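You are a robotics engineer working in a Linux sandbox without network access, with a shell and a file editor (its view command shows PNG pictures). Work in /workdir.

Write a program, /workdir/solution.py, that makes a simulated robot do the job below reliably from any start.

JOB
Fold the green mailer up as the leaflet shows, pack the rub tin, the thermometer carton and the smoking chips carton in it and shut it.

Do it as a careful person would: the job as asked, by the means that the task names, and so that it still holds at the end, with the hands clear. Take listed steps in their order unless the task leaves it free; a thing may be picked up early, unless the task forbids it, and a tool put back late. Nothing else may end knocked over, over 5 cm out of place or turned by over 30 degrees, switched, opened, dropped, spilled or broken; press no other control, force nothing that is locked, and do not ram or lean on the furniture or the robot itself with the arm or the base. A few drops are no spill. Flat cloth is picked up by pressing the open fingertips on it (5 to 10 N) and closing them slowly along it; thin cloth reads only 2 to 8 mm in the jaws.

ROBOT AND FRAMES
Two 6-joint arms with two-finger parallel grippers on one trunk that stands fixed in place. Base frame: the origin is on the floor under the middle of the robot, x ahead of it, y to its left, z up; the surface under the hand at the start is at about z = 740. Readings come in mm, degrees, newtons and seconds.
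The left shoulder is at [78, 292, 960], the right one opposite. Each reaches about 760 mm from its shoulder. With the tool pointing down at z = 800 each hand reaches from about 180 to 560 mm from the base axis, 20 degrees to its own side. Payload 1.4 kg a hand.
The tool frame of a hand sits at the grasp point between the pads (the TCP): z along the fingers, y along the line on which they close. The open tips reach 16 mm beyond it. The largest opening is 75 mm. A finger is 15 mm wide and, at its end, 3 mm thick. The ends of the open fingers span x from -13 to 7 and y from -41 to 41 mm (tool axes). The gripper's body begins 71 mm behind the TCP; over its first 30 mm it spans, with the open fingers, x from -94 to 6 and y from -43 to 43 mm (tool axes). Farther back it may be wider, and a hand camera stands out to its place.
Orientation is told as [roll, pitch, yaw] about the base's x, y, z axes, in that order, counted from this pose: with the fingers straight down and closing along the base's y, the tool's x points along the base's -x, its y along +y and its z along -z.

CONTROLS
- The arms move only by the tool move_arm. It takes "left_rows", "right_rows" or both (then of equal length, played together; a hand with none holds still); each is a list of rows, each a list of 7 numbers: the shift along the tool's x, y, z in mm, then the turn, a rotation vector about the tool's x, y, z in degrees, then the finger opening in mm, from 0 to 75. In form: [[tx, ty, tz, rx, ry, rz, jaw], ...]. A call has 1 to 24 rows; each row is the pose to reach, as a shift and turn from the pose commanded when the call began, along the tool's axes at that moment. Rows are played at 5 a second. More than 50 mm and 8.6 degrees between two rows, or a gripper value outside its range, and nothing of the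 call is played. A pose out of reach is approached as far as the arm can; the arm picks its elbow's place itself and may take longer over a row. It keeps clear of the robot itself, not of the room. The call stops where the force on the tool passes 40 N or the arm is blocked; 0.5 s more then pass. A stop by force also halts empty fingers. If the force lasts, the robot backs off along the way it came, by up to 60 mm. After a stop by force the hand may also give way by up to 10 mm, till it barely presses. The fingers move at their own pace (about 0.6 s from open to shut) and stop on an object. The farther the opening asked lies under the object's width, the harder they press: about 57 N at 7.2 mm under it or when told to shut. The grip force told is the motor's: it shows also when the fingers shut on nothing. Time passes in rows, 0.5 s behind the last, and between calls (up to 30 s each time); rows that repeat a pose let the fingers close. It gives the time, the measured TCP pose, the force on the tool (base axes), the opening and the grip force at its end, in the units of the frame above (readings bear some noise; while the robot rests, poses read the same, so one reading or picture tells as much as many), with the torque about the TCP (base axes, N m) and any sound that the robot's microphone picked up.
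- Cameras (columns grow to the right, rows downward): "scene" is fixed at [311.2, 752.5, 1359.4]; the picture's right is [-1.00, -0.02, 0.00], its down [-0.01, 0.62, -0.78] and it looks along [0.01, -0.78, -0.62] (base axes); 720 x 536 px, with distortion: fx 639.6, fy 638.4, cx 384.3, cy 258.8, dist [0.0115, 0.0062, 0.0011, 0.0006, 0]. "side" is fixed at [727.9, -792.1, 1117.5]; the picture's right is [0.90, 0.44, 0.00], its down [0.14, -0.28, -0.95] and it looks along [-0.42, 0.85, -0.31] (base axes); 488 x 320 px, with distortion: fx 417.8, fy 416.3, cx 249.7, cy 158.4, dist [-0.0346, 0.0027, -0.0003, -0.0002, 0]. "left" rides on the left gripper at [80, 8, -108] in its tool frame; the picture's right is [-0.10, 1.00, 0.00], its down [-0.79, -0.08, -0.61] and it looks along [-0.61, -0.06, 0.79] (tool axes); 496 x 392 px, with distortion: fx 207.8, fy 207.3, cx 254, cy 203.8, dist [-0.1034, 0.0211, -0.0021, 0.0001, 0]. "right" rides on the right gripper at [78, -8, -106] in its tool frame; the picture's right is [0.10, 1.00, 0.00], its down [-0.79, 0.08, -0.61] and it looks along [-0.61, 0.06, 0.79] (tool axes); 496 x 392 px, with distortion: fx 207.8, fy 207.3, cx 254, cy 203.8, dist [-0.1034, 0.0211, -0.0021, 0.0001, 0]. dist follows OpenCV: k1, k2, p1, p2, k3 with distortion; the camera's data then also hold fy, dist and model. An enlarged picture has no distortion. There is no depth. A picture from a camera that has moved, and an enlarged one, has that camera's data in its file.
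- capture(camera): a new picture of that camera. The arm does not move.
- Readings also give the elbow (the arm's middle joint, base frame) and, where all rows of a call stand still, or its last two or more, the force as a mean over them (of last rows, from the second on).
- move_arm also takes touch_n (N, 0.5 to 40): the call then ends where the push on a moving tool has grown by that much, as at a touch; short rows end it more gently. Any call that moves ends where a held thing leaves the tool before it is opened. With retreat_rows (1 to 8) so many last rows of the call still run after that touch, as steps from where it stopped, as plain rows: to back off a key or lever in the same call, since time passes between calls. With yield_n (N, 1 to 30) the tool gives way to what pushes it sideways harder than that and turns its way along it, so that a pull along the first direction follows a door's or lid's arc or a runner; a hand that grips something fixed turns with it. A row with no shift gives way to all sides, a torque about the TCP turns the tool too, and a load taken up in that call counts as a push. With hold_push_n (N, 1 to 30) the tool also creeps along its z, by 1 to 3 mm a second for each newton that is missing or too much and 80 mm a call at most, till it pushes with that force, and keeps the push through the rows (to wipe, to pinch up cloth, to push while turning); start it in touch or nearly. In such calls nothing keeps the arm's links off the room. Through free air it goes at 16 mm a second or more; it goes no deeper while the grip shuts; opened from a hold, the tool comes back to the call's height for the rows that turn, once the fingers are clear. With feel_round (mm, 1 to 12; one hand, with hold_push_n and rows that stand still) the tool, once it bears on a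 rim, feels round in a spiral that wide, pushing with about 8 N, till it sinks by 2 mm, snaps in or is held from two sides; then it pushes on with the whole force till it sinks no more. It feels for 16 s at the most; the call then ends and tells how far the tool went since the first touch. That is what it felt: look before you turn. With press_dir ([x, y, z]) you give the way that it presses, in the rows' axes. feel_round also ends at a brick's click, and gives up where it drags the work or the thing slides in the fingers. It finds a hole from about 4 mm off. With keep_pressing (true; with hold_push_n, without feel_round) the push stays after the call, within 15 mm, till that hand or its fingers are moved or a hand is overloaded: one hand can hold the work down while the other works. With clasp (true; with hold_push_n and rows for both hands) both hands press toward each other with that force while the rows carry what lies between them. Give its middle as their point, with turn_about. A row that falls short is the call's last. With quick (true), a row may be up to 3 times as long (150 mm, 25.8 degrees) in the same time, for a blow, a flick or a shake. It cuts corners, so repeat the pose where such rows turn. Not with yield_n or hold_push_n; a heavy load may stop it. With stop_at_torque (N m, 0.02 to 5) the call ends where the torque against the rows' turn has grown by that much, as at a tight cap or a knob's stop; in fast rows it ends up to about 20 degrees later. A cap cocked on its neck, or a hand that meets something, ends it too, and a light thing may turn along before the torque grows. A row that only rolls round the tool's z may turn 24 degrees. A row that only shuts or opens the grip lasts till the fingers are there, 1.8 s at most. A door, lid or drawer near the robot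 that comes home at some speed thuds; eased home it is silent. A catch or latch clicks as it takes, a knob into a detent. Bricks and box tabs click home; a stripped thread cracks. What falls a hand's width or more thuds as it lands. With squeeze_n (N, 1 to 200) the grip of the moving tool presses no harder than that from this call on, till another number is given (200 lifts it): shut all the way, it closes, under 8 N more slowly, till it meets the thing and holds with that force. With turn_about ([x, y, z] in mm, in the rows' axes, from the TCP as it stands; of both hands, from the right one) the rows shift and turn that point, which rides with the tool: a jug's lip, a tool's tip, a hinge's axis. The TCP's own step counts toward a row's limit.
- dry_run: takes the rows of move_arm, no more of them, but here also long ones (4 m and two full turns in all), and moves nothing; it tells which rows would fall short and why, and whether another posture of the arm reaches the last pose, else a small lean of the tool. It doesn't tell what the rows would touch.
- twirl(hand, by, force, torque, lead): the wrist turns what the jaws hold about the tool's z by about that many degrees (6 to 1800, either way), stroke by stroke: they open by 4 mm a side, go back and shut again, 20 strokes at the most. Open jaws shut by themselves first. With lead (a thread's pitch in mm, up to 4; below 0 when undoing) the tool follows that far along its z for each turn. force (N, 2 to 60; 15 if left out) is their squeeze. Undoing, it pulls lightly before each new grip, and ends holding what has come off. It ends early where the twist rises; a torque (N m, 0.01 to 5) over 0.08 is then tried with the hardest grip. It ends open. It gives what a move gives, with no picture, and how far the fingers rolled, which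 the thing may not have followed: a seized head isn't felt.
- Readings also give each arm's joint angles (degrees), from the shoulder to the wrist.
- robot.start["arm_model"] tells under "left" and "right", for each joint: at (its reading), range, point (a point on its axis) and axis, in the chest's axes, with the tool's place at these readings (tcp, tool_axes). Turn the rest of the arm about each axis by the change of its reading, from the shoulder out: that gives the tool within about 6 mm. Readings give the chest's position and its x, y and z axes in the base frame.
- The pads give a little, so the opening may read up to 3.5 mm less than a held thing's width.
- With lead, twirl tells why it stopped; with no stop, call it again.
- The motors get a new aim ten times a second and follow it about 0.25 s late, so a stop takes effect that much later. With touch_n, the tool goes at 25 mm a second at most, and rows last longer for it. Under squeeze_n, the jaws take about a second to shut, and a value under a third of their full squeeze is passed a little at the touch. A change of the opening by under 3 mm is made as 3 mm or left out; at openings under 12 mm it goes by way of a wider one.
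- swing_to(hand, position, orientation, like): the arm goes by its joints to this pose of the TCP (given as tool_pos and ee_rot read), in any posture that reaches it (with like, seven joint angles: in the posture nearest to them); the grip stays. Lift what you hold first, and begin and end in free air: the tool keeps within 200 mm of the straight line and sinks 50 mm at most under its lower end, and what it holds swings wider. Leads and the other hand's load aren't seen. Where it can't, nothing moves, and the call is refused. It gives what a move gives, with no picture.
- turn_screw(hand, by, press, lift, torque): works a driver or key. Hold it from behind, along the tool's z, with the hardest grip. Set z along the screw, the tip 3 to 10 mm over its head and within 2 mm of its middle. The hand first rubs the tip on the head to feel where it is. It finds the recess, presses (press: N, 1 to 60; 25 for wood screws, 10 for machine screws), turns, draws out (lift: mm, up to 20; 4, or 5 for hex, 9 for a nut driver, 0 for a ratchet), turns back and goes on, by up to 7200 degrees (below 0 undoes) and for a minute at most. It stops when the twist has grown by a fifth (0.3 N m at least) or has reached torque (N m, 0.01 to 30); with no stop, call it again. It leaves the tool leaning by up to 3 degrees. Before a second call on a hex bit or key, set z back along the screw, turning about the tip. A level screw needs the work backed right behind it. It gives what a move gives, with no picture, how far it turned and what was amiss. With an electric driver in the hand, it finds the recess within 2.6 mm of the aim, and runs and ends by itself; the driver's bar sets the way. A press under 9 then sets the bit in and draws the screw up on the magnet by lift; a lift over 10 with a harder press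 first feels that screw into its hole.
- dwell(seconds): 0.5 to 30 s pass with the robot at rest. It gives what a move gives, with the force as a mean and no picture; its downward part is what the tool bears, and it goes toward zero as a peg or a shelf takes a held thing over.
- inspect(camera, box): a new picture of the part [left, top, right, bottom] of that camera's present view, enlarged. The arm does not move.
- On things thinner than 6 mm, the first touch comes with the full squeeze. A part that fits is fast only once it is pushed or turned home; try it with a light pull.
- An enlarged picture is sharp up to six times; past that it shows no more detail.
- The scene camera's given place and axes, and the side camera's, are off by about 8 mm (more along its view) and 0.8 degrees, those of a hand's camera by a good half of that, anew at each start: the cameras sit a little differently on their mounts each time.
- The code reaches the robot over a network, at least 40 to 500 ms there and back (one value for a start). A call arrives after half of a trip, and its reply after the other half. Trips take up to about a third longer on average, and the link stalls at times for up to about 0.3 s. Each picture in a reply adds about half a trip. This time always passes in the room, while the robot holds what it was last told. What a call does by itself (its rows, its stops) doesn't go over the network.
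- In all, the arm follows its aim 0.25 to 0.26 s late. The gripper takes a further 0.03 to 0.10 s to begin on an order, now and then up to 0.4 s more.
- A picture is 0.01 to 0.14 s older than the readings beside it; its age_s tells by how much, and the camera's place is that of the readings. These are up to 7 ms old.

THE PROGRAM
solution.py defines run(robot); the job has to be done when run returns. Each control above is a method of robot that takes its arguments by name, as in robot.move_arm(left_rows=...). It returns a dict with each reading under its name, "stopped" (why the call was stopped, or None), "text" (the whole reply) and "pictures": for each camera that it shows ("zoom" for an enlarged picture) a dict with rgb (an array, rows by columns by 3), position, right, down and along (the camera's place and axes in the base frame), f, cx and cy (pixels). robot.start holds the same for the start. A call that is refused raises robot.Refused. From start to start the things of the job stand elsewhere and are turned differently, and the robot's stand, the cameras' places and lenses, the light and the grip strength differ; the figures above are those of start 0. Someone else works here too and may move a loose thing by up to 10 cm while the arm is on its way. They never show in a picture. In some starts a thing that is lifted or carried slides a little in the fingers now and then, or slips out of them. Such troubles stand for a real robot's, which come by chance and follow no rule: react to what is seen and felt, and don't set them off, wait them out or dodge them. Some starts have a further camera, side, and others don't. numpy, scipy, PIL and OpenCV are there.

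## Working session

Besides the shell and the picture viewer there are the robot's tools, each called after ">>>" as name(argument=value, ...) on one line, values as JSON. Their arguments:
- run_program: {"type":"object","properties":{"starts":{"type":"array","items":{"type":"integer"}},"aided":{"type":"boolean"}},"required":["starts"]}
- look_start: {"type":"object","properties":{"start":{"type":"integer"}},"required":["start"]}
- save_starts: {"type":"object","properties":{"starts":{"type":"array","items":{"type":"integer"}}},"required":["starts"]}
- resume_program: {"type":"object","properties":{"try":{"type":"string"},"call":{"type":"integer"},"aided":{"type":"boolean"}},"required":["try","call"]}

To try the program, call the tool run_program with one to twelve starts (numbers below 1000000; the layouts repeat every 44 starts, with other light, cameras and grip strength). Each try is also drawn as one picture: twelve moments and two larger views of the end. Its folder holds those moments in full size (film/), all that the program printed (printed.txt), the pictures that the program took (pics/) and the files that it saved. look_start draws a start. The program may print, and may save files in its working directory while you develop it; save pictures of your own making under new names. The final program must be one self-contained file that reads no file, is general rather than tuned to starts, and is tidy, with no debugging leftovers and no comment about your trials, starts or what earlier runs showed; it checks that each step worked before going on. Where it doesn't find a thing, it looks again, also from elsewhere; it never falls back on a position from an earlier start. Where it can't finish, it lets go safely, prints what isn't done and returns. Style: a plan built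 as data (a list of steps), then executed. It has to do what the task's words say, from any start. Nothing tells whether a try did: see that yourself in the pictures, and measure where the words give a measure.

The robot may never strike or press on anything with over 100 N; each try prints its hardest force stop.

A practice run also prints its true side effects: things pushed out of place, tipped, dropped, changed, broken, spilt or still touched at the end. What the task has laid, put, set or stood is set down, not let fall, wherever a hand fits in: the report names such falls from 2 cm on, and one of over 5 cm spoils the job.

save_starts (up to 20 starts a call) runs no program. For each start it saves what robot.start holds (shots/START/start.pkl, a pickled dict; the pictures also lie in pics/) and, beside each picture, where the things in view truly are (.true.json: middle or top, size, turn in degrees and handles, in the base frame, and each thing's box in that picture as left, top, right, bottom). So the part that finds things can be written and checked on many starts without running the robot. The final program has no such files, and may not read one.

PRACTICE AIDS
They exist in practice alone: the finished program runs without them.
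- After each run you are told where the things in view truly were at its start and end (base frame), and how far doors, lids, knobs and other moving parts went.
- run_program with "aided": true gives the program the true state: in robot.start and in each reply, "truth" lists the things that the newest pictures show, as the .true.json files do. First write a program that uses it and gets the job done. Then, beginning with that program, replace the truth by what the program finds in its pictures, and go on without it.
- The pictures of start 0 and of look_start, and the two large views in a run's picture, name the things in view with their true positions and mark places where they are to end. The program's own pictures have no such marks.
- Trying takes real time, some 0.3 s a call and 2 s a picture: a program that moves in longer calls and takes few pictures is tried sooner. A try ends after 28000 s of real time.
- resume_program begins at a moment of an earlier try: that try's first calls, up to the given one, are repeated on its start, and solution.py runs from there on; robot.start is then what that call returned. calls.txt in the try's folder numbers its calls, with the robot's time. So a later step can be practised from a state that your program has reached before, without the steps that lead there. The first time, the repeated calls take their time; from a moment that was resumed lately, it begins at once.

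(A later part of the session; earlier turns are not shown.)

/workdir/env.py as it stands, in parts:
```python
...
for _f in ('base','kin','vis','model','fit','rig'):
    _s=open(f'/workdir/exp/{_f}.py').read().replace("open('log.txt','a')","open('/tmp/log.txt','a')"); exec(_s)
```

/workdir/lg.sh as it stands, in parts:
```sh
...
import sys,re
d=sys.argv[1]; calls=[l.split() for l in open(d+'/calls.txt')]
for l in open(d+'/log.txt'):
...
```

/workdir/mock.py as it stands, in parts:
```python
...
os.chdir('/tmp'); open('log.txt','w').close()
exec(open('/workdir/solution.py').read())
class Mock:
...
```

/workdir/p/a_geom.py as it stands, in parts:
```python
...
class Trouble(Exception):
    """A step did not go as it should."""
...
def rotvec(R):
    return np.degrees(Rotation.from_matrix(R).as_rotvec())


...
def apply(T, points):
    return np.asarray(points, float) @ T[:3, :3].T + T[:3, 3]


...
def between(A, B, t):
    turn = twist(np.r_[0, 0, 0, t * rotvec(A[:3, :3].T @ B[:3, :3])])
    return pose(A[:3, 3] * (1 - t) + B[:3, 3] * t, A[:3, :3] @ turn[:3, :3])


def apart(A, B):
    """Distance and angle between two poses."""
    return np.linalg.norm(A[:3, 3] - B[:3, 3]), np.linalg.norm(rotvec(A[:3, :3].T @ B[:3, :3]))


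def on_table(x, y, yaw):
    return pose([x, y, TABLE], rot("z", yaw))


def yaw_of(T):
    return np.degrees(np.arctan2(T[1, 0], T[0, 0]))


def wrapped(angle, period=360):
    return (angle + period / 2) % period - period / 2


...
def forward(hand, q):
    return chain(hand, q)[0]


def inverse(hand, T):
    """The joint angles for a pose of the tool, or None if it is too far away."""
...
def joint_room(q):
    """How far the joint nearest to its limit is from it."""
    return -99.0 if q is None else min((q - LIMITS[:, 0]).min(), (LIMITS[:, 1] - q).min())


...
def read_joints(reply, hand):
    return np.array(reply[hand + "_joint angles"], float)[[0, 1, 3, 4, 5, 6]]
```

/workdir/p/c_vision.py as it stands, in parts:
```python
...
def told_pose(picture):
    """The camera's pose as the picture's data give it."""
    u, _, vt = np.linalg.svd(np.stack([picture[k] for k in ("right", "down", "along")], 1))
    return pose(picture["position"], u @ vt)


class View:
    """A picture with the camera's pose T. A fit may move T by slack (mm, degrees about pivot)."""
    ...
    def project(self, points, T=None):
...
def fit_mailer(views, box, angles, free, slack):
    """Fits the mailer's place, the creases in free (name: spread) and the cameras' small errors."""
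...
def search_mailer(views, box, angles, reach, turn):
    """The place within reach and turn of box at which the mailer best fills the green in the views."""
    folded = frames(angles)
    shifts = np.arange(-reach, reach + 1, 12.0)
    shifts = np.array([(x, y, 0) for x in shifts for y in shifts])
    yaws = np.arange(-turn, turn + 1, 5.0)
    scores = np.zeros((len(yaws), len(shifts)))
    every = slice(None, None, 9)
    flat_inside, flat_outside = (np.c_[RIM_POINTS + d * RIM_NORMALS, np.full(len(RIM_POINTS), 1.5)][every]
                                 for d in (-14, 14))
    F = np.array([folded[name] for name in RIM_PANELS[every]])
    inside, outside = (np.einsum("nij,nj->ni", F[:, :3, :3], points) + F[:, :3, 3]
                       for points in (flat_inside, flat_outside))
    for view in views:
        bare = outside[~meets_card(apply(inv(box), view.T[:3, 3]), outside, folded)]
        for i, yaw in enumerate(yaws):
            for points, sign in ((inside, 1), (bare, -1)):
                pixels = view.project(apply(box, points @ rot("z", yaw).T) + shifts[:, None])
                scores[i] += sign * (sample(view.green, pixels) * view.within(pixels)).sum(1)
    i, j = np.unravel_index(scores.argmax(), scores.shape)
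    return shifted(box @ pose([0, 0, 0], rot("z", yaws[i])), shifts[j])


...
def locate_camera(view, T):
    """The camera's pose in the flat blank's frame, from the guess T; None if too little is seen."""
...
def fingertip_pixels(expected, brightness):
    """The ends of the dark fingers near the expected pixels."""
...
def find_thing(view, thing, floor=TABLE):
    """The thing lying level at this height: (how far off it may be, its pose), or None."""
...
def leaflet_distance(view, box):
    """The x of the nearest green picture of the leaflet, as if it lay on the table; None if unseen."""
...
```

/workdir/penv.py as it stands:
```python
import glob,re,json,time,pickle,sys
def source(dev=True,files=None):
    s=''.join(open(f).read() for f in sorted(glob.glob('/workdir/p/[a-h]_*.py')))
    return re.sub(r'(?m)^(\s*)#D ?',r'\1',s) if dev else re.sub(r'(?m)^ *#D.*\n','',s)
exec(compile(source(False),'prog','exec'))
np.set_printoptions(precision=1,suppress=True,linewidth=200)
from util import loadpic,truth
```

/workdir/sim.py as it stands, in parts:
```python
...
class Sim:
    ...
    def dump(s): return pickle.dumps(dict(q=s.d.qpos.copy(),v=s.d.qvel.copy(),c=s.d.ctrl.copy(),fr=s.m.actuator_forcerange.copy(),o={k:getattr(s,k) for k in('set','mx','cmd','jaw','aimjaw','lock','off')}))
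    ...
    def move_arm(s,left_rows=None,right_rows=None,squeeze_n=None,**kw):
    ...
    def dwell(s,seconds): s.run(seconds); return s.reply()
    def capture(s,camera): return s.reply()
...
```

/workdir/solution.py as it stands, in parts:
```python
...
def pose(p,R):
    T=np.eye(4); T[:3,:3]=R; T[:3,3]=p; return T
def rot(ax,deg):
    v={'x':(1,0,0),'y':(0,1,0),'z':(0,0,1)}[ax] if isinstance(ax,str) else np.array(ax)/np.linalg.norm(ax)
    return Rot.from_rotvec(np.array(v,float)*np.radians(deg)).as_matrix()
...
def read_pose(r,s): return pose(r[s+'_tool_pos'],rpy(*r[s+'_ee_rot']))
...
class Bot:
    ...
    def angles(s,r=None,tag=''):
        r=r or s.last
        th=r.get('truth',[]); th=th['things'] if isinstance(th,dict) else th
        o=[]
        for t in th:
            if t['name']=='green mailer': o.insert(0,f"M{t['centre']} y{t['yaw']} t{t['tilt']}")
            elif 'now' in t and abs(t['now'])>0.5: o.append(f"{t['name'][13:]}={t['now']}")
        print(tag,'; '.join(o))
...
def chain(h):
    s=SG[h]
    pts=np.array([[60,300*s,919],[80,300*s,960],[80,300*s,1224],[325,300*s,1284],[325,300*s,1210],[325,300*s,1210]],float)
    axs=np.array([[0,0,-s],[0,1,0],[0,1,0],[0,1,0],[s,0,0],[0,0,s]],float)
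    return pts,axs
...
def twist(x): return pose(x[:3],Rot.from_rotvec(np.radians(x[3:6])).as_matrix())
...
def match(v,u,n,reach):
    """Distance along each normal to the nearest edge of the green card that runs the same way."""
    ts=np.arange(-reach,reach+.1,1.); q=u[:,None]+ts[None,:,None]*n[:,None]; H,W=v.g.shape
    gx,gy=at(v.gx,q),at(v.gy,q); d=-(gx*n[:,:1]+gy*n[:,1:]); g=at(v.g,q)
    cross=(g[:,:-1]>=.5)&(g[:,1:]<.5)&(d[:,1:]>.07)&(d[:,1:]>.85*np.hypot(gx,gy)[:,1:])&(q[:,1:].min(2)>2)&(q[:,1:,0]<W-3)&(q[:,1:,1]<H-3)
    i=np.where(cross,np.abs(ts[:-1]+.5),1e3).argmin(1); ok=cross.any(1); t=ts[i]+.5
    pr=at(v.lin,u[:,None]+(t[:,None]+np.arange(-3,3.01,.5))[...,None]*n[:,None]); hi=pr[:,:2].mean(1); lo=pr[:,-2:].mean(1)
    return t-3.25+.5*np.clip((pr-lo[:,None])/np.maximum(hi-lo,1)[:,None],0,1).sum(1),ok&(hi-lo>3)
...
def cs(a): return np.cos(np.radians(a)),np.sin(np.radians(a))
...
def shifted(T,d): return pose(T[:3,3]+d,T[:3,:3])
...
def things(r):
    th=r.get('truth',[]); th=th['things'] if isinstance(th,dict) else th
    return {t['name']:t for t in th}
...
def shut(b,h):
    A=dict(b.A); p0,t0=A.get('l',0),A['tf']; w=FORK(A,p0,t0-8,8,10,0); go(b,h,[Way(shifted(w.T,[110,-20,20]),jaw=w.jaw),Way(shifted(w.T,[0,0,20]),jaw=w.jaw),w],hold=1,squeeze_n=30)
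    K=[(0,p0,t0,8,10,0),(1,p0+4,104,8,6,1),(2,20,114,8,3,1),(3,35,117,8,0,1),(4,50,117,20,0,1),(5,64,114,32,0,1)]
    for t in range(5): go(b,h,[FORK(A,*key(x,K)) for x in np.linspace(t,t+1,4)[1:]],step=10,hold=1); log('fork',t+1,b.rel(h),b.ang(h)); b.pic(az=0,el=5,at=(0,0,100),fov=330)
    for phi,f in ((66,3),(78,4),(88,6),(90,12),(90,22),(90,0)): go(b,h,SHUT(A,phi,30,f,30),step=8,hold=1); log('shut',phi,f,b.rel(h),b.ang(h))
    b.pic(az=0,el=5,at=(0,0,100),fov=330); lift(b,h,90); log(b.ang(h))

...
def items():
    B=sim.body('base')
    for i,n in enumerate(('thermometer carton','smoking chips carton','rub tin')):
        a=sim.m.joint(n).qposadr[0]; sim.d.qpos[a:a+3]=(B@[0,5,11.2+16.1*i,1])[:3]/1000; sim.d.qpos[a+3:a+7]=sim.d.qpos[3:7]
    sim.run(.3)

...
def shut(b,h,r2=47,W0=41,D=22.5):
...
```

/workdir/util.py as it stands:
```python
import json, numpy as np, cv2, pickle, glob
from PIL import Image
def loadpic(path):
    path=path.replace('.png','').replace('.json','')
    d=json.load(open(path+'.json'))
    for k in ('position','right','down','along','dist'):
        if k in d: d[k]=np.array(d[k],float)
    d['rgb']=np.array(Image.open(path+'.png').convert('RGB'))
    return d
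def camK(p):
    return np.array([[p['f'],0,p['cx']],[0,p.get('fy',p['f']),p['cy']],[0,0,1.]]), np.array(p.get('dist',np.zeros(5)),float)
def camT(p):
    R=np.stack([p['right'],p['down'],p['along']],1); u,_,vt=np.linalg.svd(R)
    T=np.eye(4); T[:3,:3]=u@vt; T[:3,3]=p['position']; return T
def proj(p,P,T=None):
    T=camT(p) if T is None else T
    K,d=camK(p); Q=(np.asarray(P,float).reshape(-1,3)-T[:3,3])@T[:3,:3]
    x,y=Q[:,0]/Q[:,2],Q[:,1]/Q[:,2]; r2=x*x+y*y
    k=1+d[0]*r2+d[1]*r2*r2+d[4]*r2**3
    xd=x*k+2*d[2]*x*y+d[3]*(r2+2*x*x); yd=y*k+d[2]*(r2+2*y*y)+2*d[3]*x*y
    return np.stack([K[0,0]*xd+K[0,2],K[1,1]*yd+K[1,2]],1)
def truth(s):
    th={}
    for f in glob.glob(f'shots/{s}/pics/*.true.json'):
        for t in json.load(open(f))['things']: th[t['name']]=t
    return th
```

```bash
cd /workdir/p && python3 - <<'E'
s=open('c_vision.py').read()
s=s.replace("shifts = np.arange(-reach, reach + 1, 12.0)","shifts = np.arange(-reach, reach + 1, 20.0)").replace("yaws = np.arange(-turn, turn + 1, 5.0)","yaws = np.arange(-turn, turn + 1, 10.0)").replace("every = slice(None, None, 9)","every = slice(None, None, 13)")
open('c_vision.py','w').write(s)
E
cat > d_rig.py <<'E'
# ---------------------------------------------------------------- moving and looking

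TIP = np.array([0.5, 0, 16.0])  # middle of the shut fingers' end, in the tool's frame
HEEL = np.array([6.5, 0, 16.0])  # its corner on the camera's side
UP = np.array([0, 0, 1.0])


@dataclass
class Way:
    """A pose of the tool in the box's frame, with the force that it is to give at its point `at`."""
    T: np.ndarray
    force: np.ndarray = field(default_factory=lambda: np.zeros(3))
    at: np.ndarray = field(default_factory=TIP.copy)
    jaw: Optional[float] = None

    def moved(self, *by):
        return replace(self, T=shifted(self.T, by))

    def pressing(self, newtons):
        return replace(self, force=-newtons * UP)

    def opened(self, jaw):
        return replace(self, jaw=jaw)


def placed(point, R, at=TIP):
    """The tool with these axes and its point `at` on the given point."""
    return Way(pose(np.asarray(point, float) - R @ at, R), at=at)


def aimed(heading, tilt, spin):
    """Tool axes: the fingers, spun about the vertical, tilt from straight down toward heading."""
    c, s = cs(heading)
    return rot((s, -c, 0), tilt) @ rot("z", spin) @ DOWN


def leaning(to_x, to_y, spin):
    """Tool axes: the fingers, spun about the vertical, lean toward +X and then toward +Y."""
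    return rot("x", to_y) @ rot("y", -to_x) @ rot("z", spin) @ DOWN


def for_hand(hand, ways):
    """Ways written for the right hand, as this hand takes them."""
    if isinstance(ways, list):
        return [for_hand(hand, way) for way in ways]
    if hand == "right":
        return ways
    box, tool = np.diag([-1.0, 1, 1]), np.diag([1.0, -1, 1])
    return Way(pose(box @ ways.T[:3, 3], box @ ways.T[:3, :3] @ tool), box @ ways.force, tool @ ways.at, ways.jaw)


class Rig:
    """The robot, with what is known about its errors, the mailer and the things."""

    def __init__(self, robot):
        self.robot, self.reply = robot, robot.start
        pictures = robot.start["pictures"]
        self.sag = {hand: USUAL_SAG for hand in HANDS}
        self.mount = {hand: inv(read_pose(self.reply, hand)) @ told_pose(pictures[hand]) for hand in HANDS}
        self.drift = {hand: np.zeros(3) for hand in HANDS}
        self.fixed = {name: told_pose(p) for name, p in pictures.items() if name not in HANDS}
        self.fixed_slack = (10, 1)
        self.command = {hand: read_pose(self.reply, hand) for hand in HANDS}
        self.jaw = {hand: 75.0 for hand in HANDS}
        self.goal = {}
        self.box = on_table(400, 0, -90)
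        self.angles = {}
        self.things = {}  # name: pose in the base frame
        self.packed = []
        self.free_to = None  # the x up to which the table is clear of the leaflet
        self.clicks = 0

    def tool(self, hand):
        """The tool's true pose in the base frame, as well as it is known."""
        return shifted(forward(hand, read_joints(self.reply, hand) + self.sag[hand]), self.drift[hand])

    def now(self, hand):
        return Way(inv(self.box) @ self.tool(hand))

    def width(self, hand):
        return self.reply[hand + "_width"]

    def from_base(self, way):
        return replace(way, T=inv(self.box) @ way.T, force=way.force @ self.box[:3, :3])

    def joints_for(self, hand, way):
        """The joint command for a way. The joints are soft, so a force is asked for by overshooting."""
        T = shifted(self.box @ way.T, -self.drift[hand])
        q = inverse(hand, T)
        if q is None:
            return None
        point, force = apply(T, way.at), self.box[:3, :3] @ way.force
        torques = [np.cross(axis, point - origin) @ force / 1000 for origin, axis in chain(hand, q)[1]]
        return q + np.degrees(torques / STIFFNESS) - self.sag[hand]

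    def rows_for(self, hand, ways, step, turn, jaw):
        start, opening, rows = self.command[hand], self.jaw[hand] if jaw is None else jaw, []
        for way in ways:
            q = self.joints_for(hand, way)
            if joint_room(q) < 1:
                raise Trouble(f"the {hand} arm does not reach {np.round((self.box @ way.T)[:3, 3])}")
            end, last_opening = forward(hand, q), opening if way.jaw is None else way.jaw
            distance, angle = apart(start, end)
            count = int(max(distance / step, angle / turn, np.abs(q - inverse(hand, start)).max() / 10)) + 1
            rows += [(between(start, end, t), opening + (last_opening - opening) * t)
                     for t in np.linspace(0, 1, count + 1)[1:]]
            start, opening = end, last_opening
        self.goal[hand] = ways[-1]
        return rows

    def move(self, left=None, right=None, step=35, turn=7.5, jaw=None, hold=0, carrying=False, **options):
        """Takes the hands through their ways, and holds the last one for some rows."""
        paths = {hand: self.rows_for(hand, ways if isinstance(ways, list) else [ways], step, turn, jaw)
                 for hand, ways in (("left", left), ("right", right)) if ways is not None}
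        length = max(map(len, paths.values())) + hold
        paths = {hand: rows + rows[-1:] * (length - len(rows)) for hand, rows in paths.items()}
        while paths:
            paths = self.play(paths, carrying, options)

    def play(self, paths, carrying, options):
        """Plays one call's worth of the paths and returns what is left of them."""
        rows = {}
        for hand, path in paths.items():
            steps = [(inv(self.command[hand]) @ T, jaw) for T, jaw in path[:24]]
            rows[hand + "_rows"] = [np.r_[T[:3, 3], rotvec(T[:3, :3]), np.clip(jaw, 0, 75)].tolist()
                                    for T, jaw in steps]
        self.reply = self.robot.move_arm(**rows, **options)
        lines = self.reply["text"].split("\n")
        self.clicks += any("click" in line for line in lines)
        for hand, path in paths.items():
            self.command[hand], self.jaw[hand] = path[:24][-1]
        cut = self.reply["stopped"] or " ".join(line for line in lines if "out of reach" in line)
        if not cut:
            return {hand: path[24:] for hand, path in paths.items() if path[24:]}
        #D log("  STOP", cut[:200])
        wanted, self.command = self.command, {hand: read_pose(self.reply, hand) for hand in HANDS}
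        if carrying or "left the tool" not in cut:
            raise Trouble(cut)
        # Card that slides off a finger ends the call, too: both hands take up their paths again.
        length = len(next(iter(paths.values())))
        done = min(length - 1, int(cut.split("row ")[1].split()[0]))
        paths = {hand: paths.get(hand, [(wanted[hand], self.jaw[hand])] * length)[done:] for hand in HANDS}
        count = int(max(np.max(np.divide(apart(self.command[hand], path[0][0]), (15, 7)))
                        for hand, path in paths.items())) + 1
        return {hand: [(between(self.command[hand], path[0][0], i / count), path[0][1])
                       for i in range(1, count)] + path for hand, path in paths.items()}

    def go(self, hand, ways, **options):
        self.move(**{hand: ways}, **options)

    def as_right(self, hand, ways, **options):
        self.go(hand, for_hand(hand, ways), **options)

    def both(self, ways, **options):
        self.move(left=for_hand("left", ways), right=ways, **options)

    def exactly(self, hand, way, axes=(1, 1, 1)):
        """Goes to a way in free air, and takes out what the joints' friction leaves of it."""
        extra = np.zeros(3)
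        for gain in (1, 0.7, 0.7, 0):
            self.go(hand, way.moved(*extra), hold=2)
            error = (apply(self.now(hand).T, way.at) - apply(way.T, way.at)) * axes
            if np.linalg.norm(error) < 1:
                break
            extra = np.clip(extra - gain * error, [-12, -12, -5], 12)

    def settle(self, hand):
        """In free air the tool rests where it is told to; if it doesn't, the count of its command is off."""
        measured = read_pose(self.reply, hand)
        distance, angle = apart(self.command[hand], measured)
        if distance > 4 or angle > 1.5:
            #D log("  settle", hand, round(distance, 1), round(angle, 1))
            self.command[hand] = measured

    def wait(self, seconds):
        self.reply = self.robot.dwell(seconds=seconds)

    def view(self, camera, pivot=TIP):
        reply = self.robot.capture(camera=camera)
        picture = reply["pictures"][camera]
        if camera not in HANDS:
            return View(picture, self.fixed[camera], self.fixed_slack, self.box[:3, 3])
        self.reply = {**self.reply, **reply}
        T = self.tool(camera)
        return View(picture, T @ self.mount[camera], pivot=apply(T, pivot))

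    def look(self, *cameras, pivot=TIP, slack=(8, 3), guesses=({},), **free):
        """Measures the mailer's place and the creases named in free, which are known to within their spread.

        The fit starts from each of the guesses (angles that differ from the expected) and keeps the best.
        """
        self.drift.update({camera: np.zeros(3) for camera in cameras if camera in HANDS})
        views = [self.view(camera, pivot) for camera in cameras]

        def best_fit(views, box, slack):
            fits = [fit_mailer(views, box, {**self.angles, **guess}, free, slack) for guess in guesses]
            return max(fits, key=lambda fit: fit.score)

        fit = best_fit(views, self.box, slack)
        #D seen(self, cameras, views, fit, free)
        if not fit.sound:
            more = [camera for camera in (*self.fixed, *HANDS) if camera not in cameras]
            cameras, views = [*cameras, *more], views + [self.view(camera) for camera in more]
            found = search_mailer(views, self.box, self.angles, 140, 30)
            fit = max(best_fit(views, self.box, slack), best_fit(views, found, (20, 6)), key=lambda f: f.score)
            #D seen(self, cameras, views, fit, free)
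            if not fit.sound:
                raise Trouble("the mailer does not look as expected")
        self.box, self.angles = fit.box, fit.angles
        for camera, view, move in zip(cameras, views, fit.camera_moves):
            if camera in HANDS:
                self.drift[camera] = self.drift[camera] + apply(move, view.pivot) - view.pivot
        return fit


def from_shoulder(hand, point):
    """Distance and heading from the arm's first joint to a point of the base frame."""
    x, y = point[0] - 60, point[1] - 300 * HANDS[hand]
    return np.hypot(x, y), np.degrees(np.arctan2(y, x))


def reaching(rig, hand, point, tilt=0.0, turn=0.0, spin=0.0):
    """A way to a point of the base frame, tilted away from the shoulder as far as the reach needs."""
    heading = from_shoulder(hand, point)[1]
    for more in range(0, 45, 3):
        way = rig.from_base(placed(point, aimed(heading + turn * (1 - more / 60), tilt + more, heading + spin)))
        if joint_room(rig.joints_for(hand, way)) > 6:
            break
    return way


def park(rig, *hands):
    """Beside the box, where the hands are out of each other's way and their cameras see it."""
    way = placed([185, -40, 150], leaning(-15, 0, 160), HEEL)
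    rig.move(**{hand: for_hand(hand, way) for hand in hands}, hold=4)
    for hand in hands:
        rig.settle(hand)


def raise_hands(rig, *hands, tilt=0):
    """High over the table's sides, from where the cameras overlook it."""
    rig.move(**{hand: rig.from_base(placed([320 + 2 * tilt, 230 * HANDS[hand], TABLE + 250], aimed(0, tilt, 0)))
                for hand in hands}, hold=4, step=45)
    for hand in hands:
        rig.settle(hand)


def lift(rig, *hands, up=70):
    """Takes the force off and rises."""
    ways = {hand: rig.goal[hand].pressing(0).opened(None) for hand in hands}
    rig.move(**{hand: way.moved(0, 0, 8) for hand, way in ways.items()}, step=12)
    rig.move(**{hand: way.moved(0, 0, up) for hand, way in ways.items()})


def let_go(rig):
    """Takes the hands off whatever they touch, along the fingers and upward."""
    rig.command = {hand: read_pose(rig.reply, hand) for hand in HANDS}
    for hand in HANDS:
        here = rig.now(hand)
        back = here.moved(*(-50 * here.T[:3, 2]))
        for ways in ([here.opened(min(75, rig.width(hand) + 14))] * 3, [back], [back.moved(0, 0, 70)]):
            try:
                if here.T[2, 3] < 230:
                    rig.go(hand, ways, step=15)
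            except (Trouble, rig.robot.Refused):
                continue


E
cat > e_setup.py <<'E'
# ---------------------------------------------------------------- finding and calibrating

def find_blank(rig):
    """Finds the flat blank anywhere on the table."""
    for tilt in (0, 25):
        raise_hands(rig, *HANDS, tilt=tilt)
        views = [rig.view(camera) for camera in (*HANDS, "scene")]
        for view in views[:2]:
            view.slack, view.pivot = (8, 2.5), view.T[:3, 3]
        fit = fit_mailer(views, search_mailer(views, on_table(380, 0, 0), {}, 280, 180), {}, {}, (20, 6))
        #D seen(rig, "all", views, fit, {})
        if fit.sound and fit.matched > 500:
            rig.box = fit.box
            return
    raise Trouble("the flat mailer is not in view")


def calibrate(rig):
    """Learns the arms' and the cameras' errors from pictures of the flat blank and of the fingertips."""
    middle = np.clip(apply(rig.box, BLANK_MIDDLE)[:2], [345, -90], [450, 90])
    sightings, views = [], {hand: [] for hand in HANDS}
    for ahead, aside, height, tilt, turn, spin in ((20, 130, 170, 15, 0, 0), (0, 100, 110, 30, -45, -30),
                                                   (10, 90, 100, 25, 45, 40), (-10, 120, 70, 10, 0, 0)):
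        rig.move(**{hand: reaching(rig, hand, np.r_[middle + [ahead, s * aside], TABLE + height],
                                   tilt, s * turn, s * spin) for hand, s in HANDS.items()},
                 hold=3, step=45, jaw=75)
        for hand in HANDS:
            view = rig.view(hand)
            views[hand].append(view)
            camera = locate_camera(view, inv(rig.box) @ view.T)
            if camera is not None:
                sightings.append((hand, read_joints(rig.reply, hand), camera))
    if min(sum(s[0] == hand for s in sightings) for hand in HANDS) < 2:
        raise Trouble("the hand cameras see too little of the blank")
    tips = np.array([[6.3, -39.1, 16], [6.3, 39.1, 16]])
    tip_pixels = {hand: fingertip_pixels(views[hand][0].project(tips, rig.mount[hand]),
                                         np.max([view.rgb.max(2) for view in views[hand]], 0).astype(np.float32))
                  for hand in HANDS}

    def unpack(x):
        arms = dict(zip(HANDS, x[3:].reshape(2, 12)))
        return (rig.box @ twist([x[0], x[1], 0, 0, 0, x[2]]), {h: USUAL_SAG + arms[h][:6] for h in HANDS},
                {h: rig.mount[h] @ twist(arms[h][6:]) for h in HANDS})

    def errors(x):
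        box, sag, mount = unpack(x)
        out = [x[3:] / np.tile([0.5, 1, 1.5, 1.5, 1, 2, 4, 4, 4, 0.45, 0.45, 0.45], 2)]
        out += [(views[h][0].project(tips, mount[h]) - tip_pixels[h]).ravel() / 0.4 for h in HANDS]
        for hand, q, camera in sightings:
            E = inv(forward(hand, q + sag[hand]) @ mount[hand]) @ box @ camera
            E = mount[hand] @ E @ inv(mount[hand])
            out += [E[:3, 3] / 0.9, rotvec(E[:3, :3]) / 0.3]
        return np.concatenate(out)

    fit = least_squares(errors, np.zeros(27), loss="soft_l1")
    #D log("  cal", len(sightings), fit.x, "rms", round(np.std(fit.fun), 2), round(np.abs(fit.fun).max(), 1))
    if np.median(np.abs(fit.fun)) > 1.5:
        raise Trouble("the pictures of the blank do not agree")
    rig.box, rig.sag, rig.mount = unpack(fit.x)
    raise_hands(rig, *HANDS)
    for camera in rig.fixed:
        view = rig.view(camera)
        fit = fit_mailer([view], rig.box, {}, {}, (0.3, 0.1))
        #D seen(rig, camera, [view], fit, {})
        if fit.sound:
            rig.fixed[camera] = fit.camera_moves[0] @ view.T
    rig.fixed_slack = (3, 0.6)


def overlook(rig, names):
    """Finds these things on the table, and returns the views taken for it."""
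    views, best = [], {}
    for tilt in (0, 28, -12):
        raise_hands(rig, *HANDS, tilt=tilt)
        for view in [rig.view(camera) for camera in (*HANDS, *(rig.fixed if tilt <= 0 else ()))]:
            views.append(view)
            for name in names:
                found = find_thing(view, THINGS[name])
                if found and (name not in best or found[0] < best[name][0]):
                    best[name] = found
        if len(best) == len(names) and (tilt or rig.free_to):
            rig.things.update({name: found[1] for name, found in best.items()})
            #D seen_things(rig, names)
            return views
    raise Trouble("not found: " + ", ".join(name for name in names if name not in best))


def survey(rig):
    """Finds the things, and how far the table is clear of the leaflet's stand."""
    views = overlook(rig, list(THINGS))
    distances = [leaflet_distance(view, rig.box) for view in views]
    #D log("  leaflet", [int(d or 0) for d in distances])
    rig.free_to = 600


E
cat > h_plan.py <<'E'
# ---------------------------------------------------------------- the plan

@dataclass
class Step:
    """A part of the job. It checks its own work, and raises Trouble if that is not right."""
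    name: str
    action: Callable
    arguments: tuple = ()
    tries: int = 3


PLAN = [
    Step("find the mailer", find_blank),
    Step("calibrate the arms", calibrate),
    Step("find the things", survey),
]


def carry_out(rig, step):
    """Tries a step until it has worked; returns the last trouble if it never did."""
    trouble = None
    for _ in range(step.tries):
        try:
            #D begin(rig, step)
            step.action(rig, *step.arguments)
            return None
        except (Trouble, rig.robot.Refused) as error:
            trouble = error
            #D log("  TROUBLE", str(error)[:200], tell(rig))
            let_go(rig)
    return trouble


def run(robot):
    rig = Rig(robot)
    for number, step in enumerate(PLAN):
        trouble = carry_out(rig, step)
        if trouble is not None:
            print(f"Could not {step.name}: {trouble}.")
            print("Not done: " + "; ".join(left.name for left in PLAN[number:]) + ".")
            return
    print("The mailer is folded, packed and shut.")
E
cat > z_dev.py <<'E'


# ================= development only
import pickle, base64, re, time, traceback
np.set_printoptions(precision=1, suppress=True, linewidth=250)
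LOG = open('log.txt', 'a'); TRUTH = {}; SHOWN = {}
def log(*a): print(re.sub(r'\[ +', '[', re.sub(r'(?<=\S)  +', ' ', ' '.join(map(str, a)))), file=LOG, flush=True)
SHORT = {'front': 'fw', 'back': 'bw', 'lid': 'l', 'tuck': 'tf'}
for _s in HANDS: SHORT.update({f'{_s}_{a}': _s[0] + b for a, b in dict(front_ear='fe', back_ear='be', wing='lw', outer='ow', ridge='wt', inner='iw').items()})
class Spy:
    def __init__(s, robot): s.r = robot; s.start = robot.start; s.Refused = robot.Refused; s.t = 0; s.note(robot.start)
    def note(s, r):
        th = r.get('truth', []); th = th['things'] if isinstance(th, dict) else th; s.t = r.get('time', s.t)
        for t in th:
            if 'now' in t: TRUTH[''.join(w[0] for w in t['name'].split()[2:])] = t['now']
            else: TRUTH[t['name']] = t
        for l in r.get('text', '').split('\n'):
            if any(t in l for t in ('click', 'thud', 'sound', 'heard')): log('   >>', l[:100])
        return r
    def __getattr__(s, n): return lambda **k: s.note(getattr(s.r, n)(**k))
def tell(rig=None, every=False):
    A = {n: v for n, v in TRUTH.items() if not isinstance(v, dict)}; m = TRUTH.get('green mailer')
    if m: A = dict(x=m['centre'][0], y=m['centre'][1], yaw=m['yaw'], tilt=m['tilt'], **A)
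    o = [n for n in A if abs(A[n] - (0 if every else SHOWN.get(n, 0))) > 1.5]; SHOWN.update({n: A[n] for n in o})
    for n in THINGS:
        t = TRUTH.get(n)
        if t:
            v = [*map(int, t['centre']), int(t['yaw']), int(t['tilt'])]
            if np.abs(np.subtract(v, SHOWN.get(n, 0))).max() > 2.5: SHOWN[n] = v; A[n[:3]] = v; o.append(n[:3])
    return '{' + ' '.join(f'{n}={A[n]:.0f}' if np.ndim(A[n]) == 0 else f'{n}={",".join(map(str, A[n]))}' for n in o) + '}'
def ints(v): return ','.join(str(int(round(x))) for x in v)
def trace(rig, label, *hands):
    o = ''
    for h in hands:
        w = rig.goal[h]; p = apply(rig.now(h).T, w.at); F = np.array(rig.reply.get(h + '_mean force', rig.reply[h + '_wrist_force'])) @ rig.box[:3, :3]
        o += f" {h[0]} {ints(p)} e {ints(p - apply(w.T, w.at))} F {ints(F)} w{rig.width(h):.0f}"
    log('  ' + label + o, tell())
def seen(rig, cameras, views, fit, free):
    m = TRUTH.get('green mailer'); e = ''
    if m: e = ints([*(fit.box[:2, 3] - m['centre'][:2]), wrapped(yaw_of(fit.box) - m['yaw'])])
    A = ' '.join(f"{SHORT[n]}={fit.angles[n]:.0f}" + (f"!{TRUTH[SHORT[n]]:.0f}" if abs(TRUTH.get(SHORT[n], fit.angles[n]) - fit.angles[n]) > 3.5 else '') for n in free)
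    D = ' '.join(ints(apply(D, v.pivot) - v.pivot) for D, v in zip(fit.camera_moves, views))
    log('  look', ''.join(c[0] for c in cameras) if not isinstance(cameras, str) else cameras, f"{fit.matched}/{fit.missed} e {e} d {D} {A}", tell())
def seen_things(rig, names):
    log('  things', *[f"{n[:3]} {ints([*(rig.things[n][:2, 3] - TRUTH[n]['centre'][:2]), wrapped(yaw_of(rig.things[n]) - TRUTH[n]['yaw'], 180)])}" for n in names if n in TRUTH])
def begin(rig, step):
    k = PLAN.index(step); st = {n: v for n, v in rig.__dict__.items() if n not in ('robot', 'reply', 'goal')}
    st['goal'] = {h: dict(w.__dict__) for h, w in rig.goal.items()}; st['step'] = k
    import os
    name = f'step{k}'
    while os.path.exists(name + '.pkl'): name += 'r'
    pickle.dump(st, open(name + '.pkl', 'wb')); log(f'## {name[4:]} {step.name} t={rig.robot.t}', tell())
STATE = None; UNTIL = 99
def run(robot):
    rig = Rig.__new__(Rig); spy = Spy(robot); first = 0
    if STATE:
        st = pickle.loads(base64.b64decode(STATE)); first = st.pop('step'); rig.__dict__.update(st); rig.goal = {h: Way(**w) for h, w in st['goal'].items()}; rig.robot = spy; rig.reply = robot.start
    else: rig.__init__(spy)
    try:
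        for step in PLAN[first:UNTIL + 1]:
            if carry_out(rig, step) is not None: log('FAILED', step.name, tell(every=True)); return
        if UNTIL + 1 < len(PLAN): begin(rig, PLAN[UNTIL + 1])
        log('END', spy.t, tell(every=True))
    except Exception: log('CRASH', traceback.format_exc()[-900:])
E
cd /workdir; cat > build.py <<'E'
#!/usr/bin/env python3
# build.py final | dev [until=N] [from=RUNDIR:STEP] [extra.py]   (prints the call number to resume from)
import sys,re,glob,base64,py_compile
a=sys.argv[1:]; s=''.join(open(f).read() for f in sorted(glob.glob('/workdir/p/[a-h]_*.py')))
if a[0]=='final': s=re.sub(r'(?m)^ *#D.*\n','',s)
else:
    s=re.sub(r'(?m)^( *)#D ?',r'\1',s)+open('/workdir/p/z_dev.py').read()
    for x in a[1:]:
        if x.startswith('until='): s+=f'UNTIL={x[6:]}\n'
        elif x.startswith('from='):
            d,k=x[5:].split(':'); d=glob.glob(f'/workdir/runs/{d}')[0]; s+=f"STATE={base64.b64encode(open(f'{d}/step{k}.pkl','rb').read())!r}\n"
            t=float(re.search(rf'(?m)^## {k} .* t=([\d.]+)',open(d+'/log.txt').read())[1])
            print('resume',d.split('/')[-1],'call',[l.split()[0] for l in open(d+'/calls.txt') if len(l.split())>1 and re.match(r'[\d.]+$',l.split()[1]) and abs(float(l.split()[1])-t)<.051])
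        else: s+=open(x).read()
open('/workdir/solution.py','w').write(s); py_compile.compile('/workdir/solution.py',doraise=True); print(len(s.split('\n')),'lines')
E
chmod +x build.py; ./build.py dev; python3 -m pyflakes solution.py 2>&1 | head
```

```text
1066 lines
python3.13: No module named pyflakes
```

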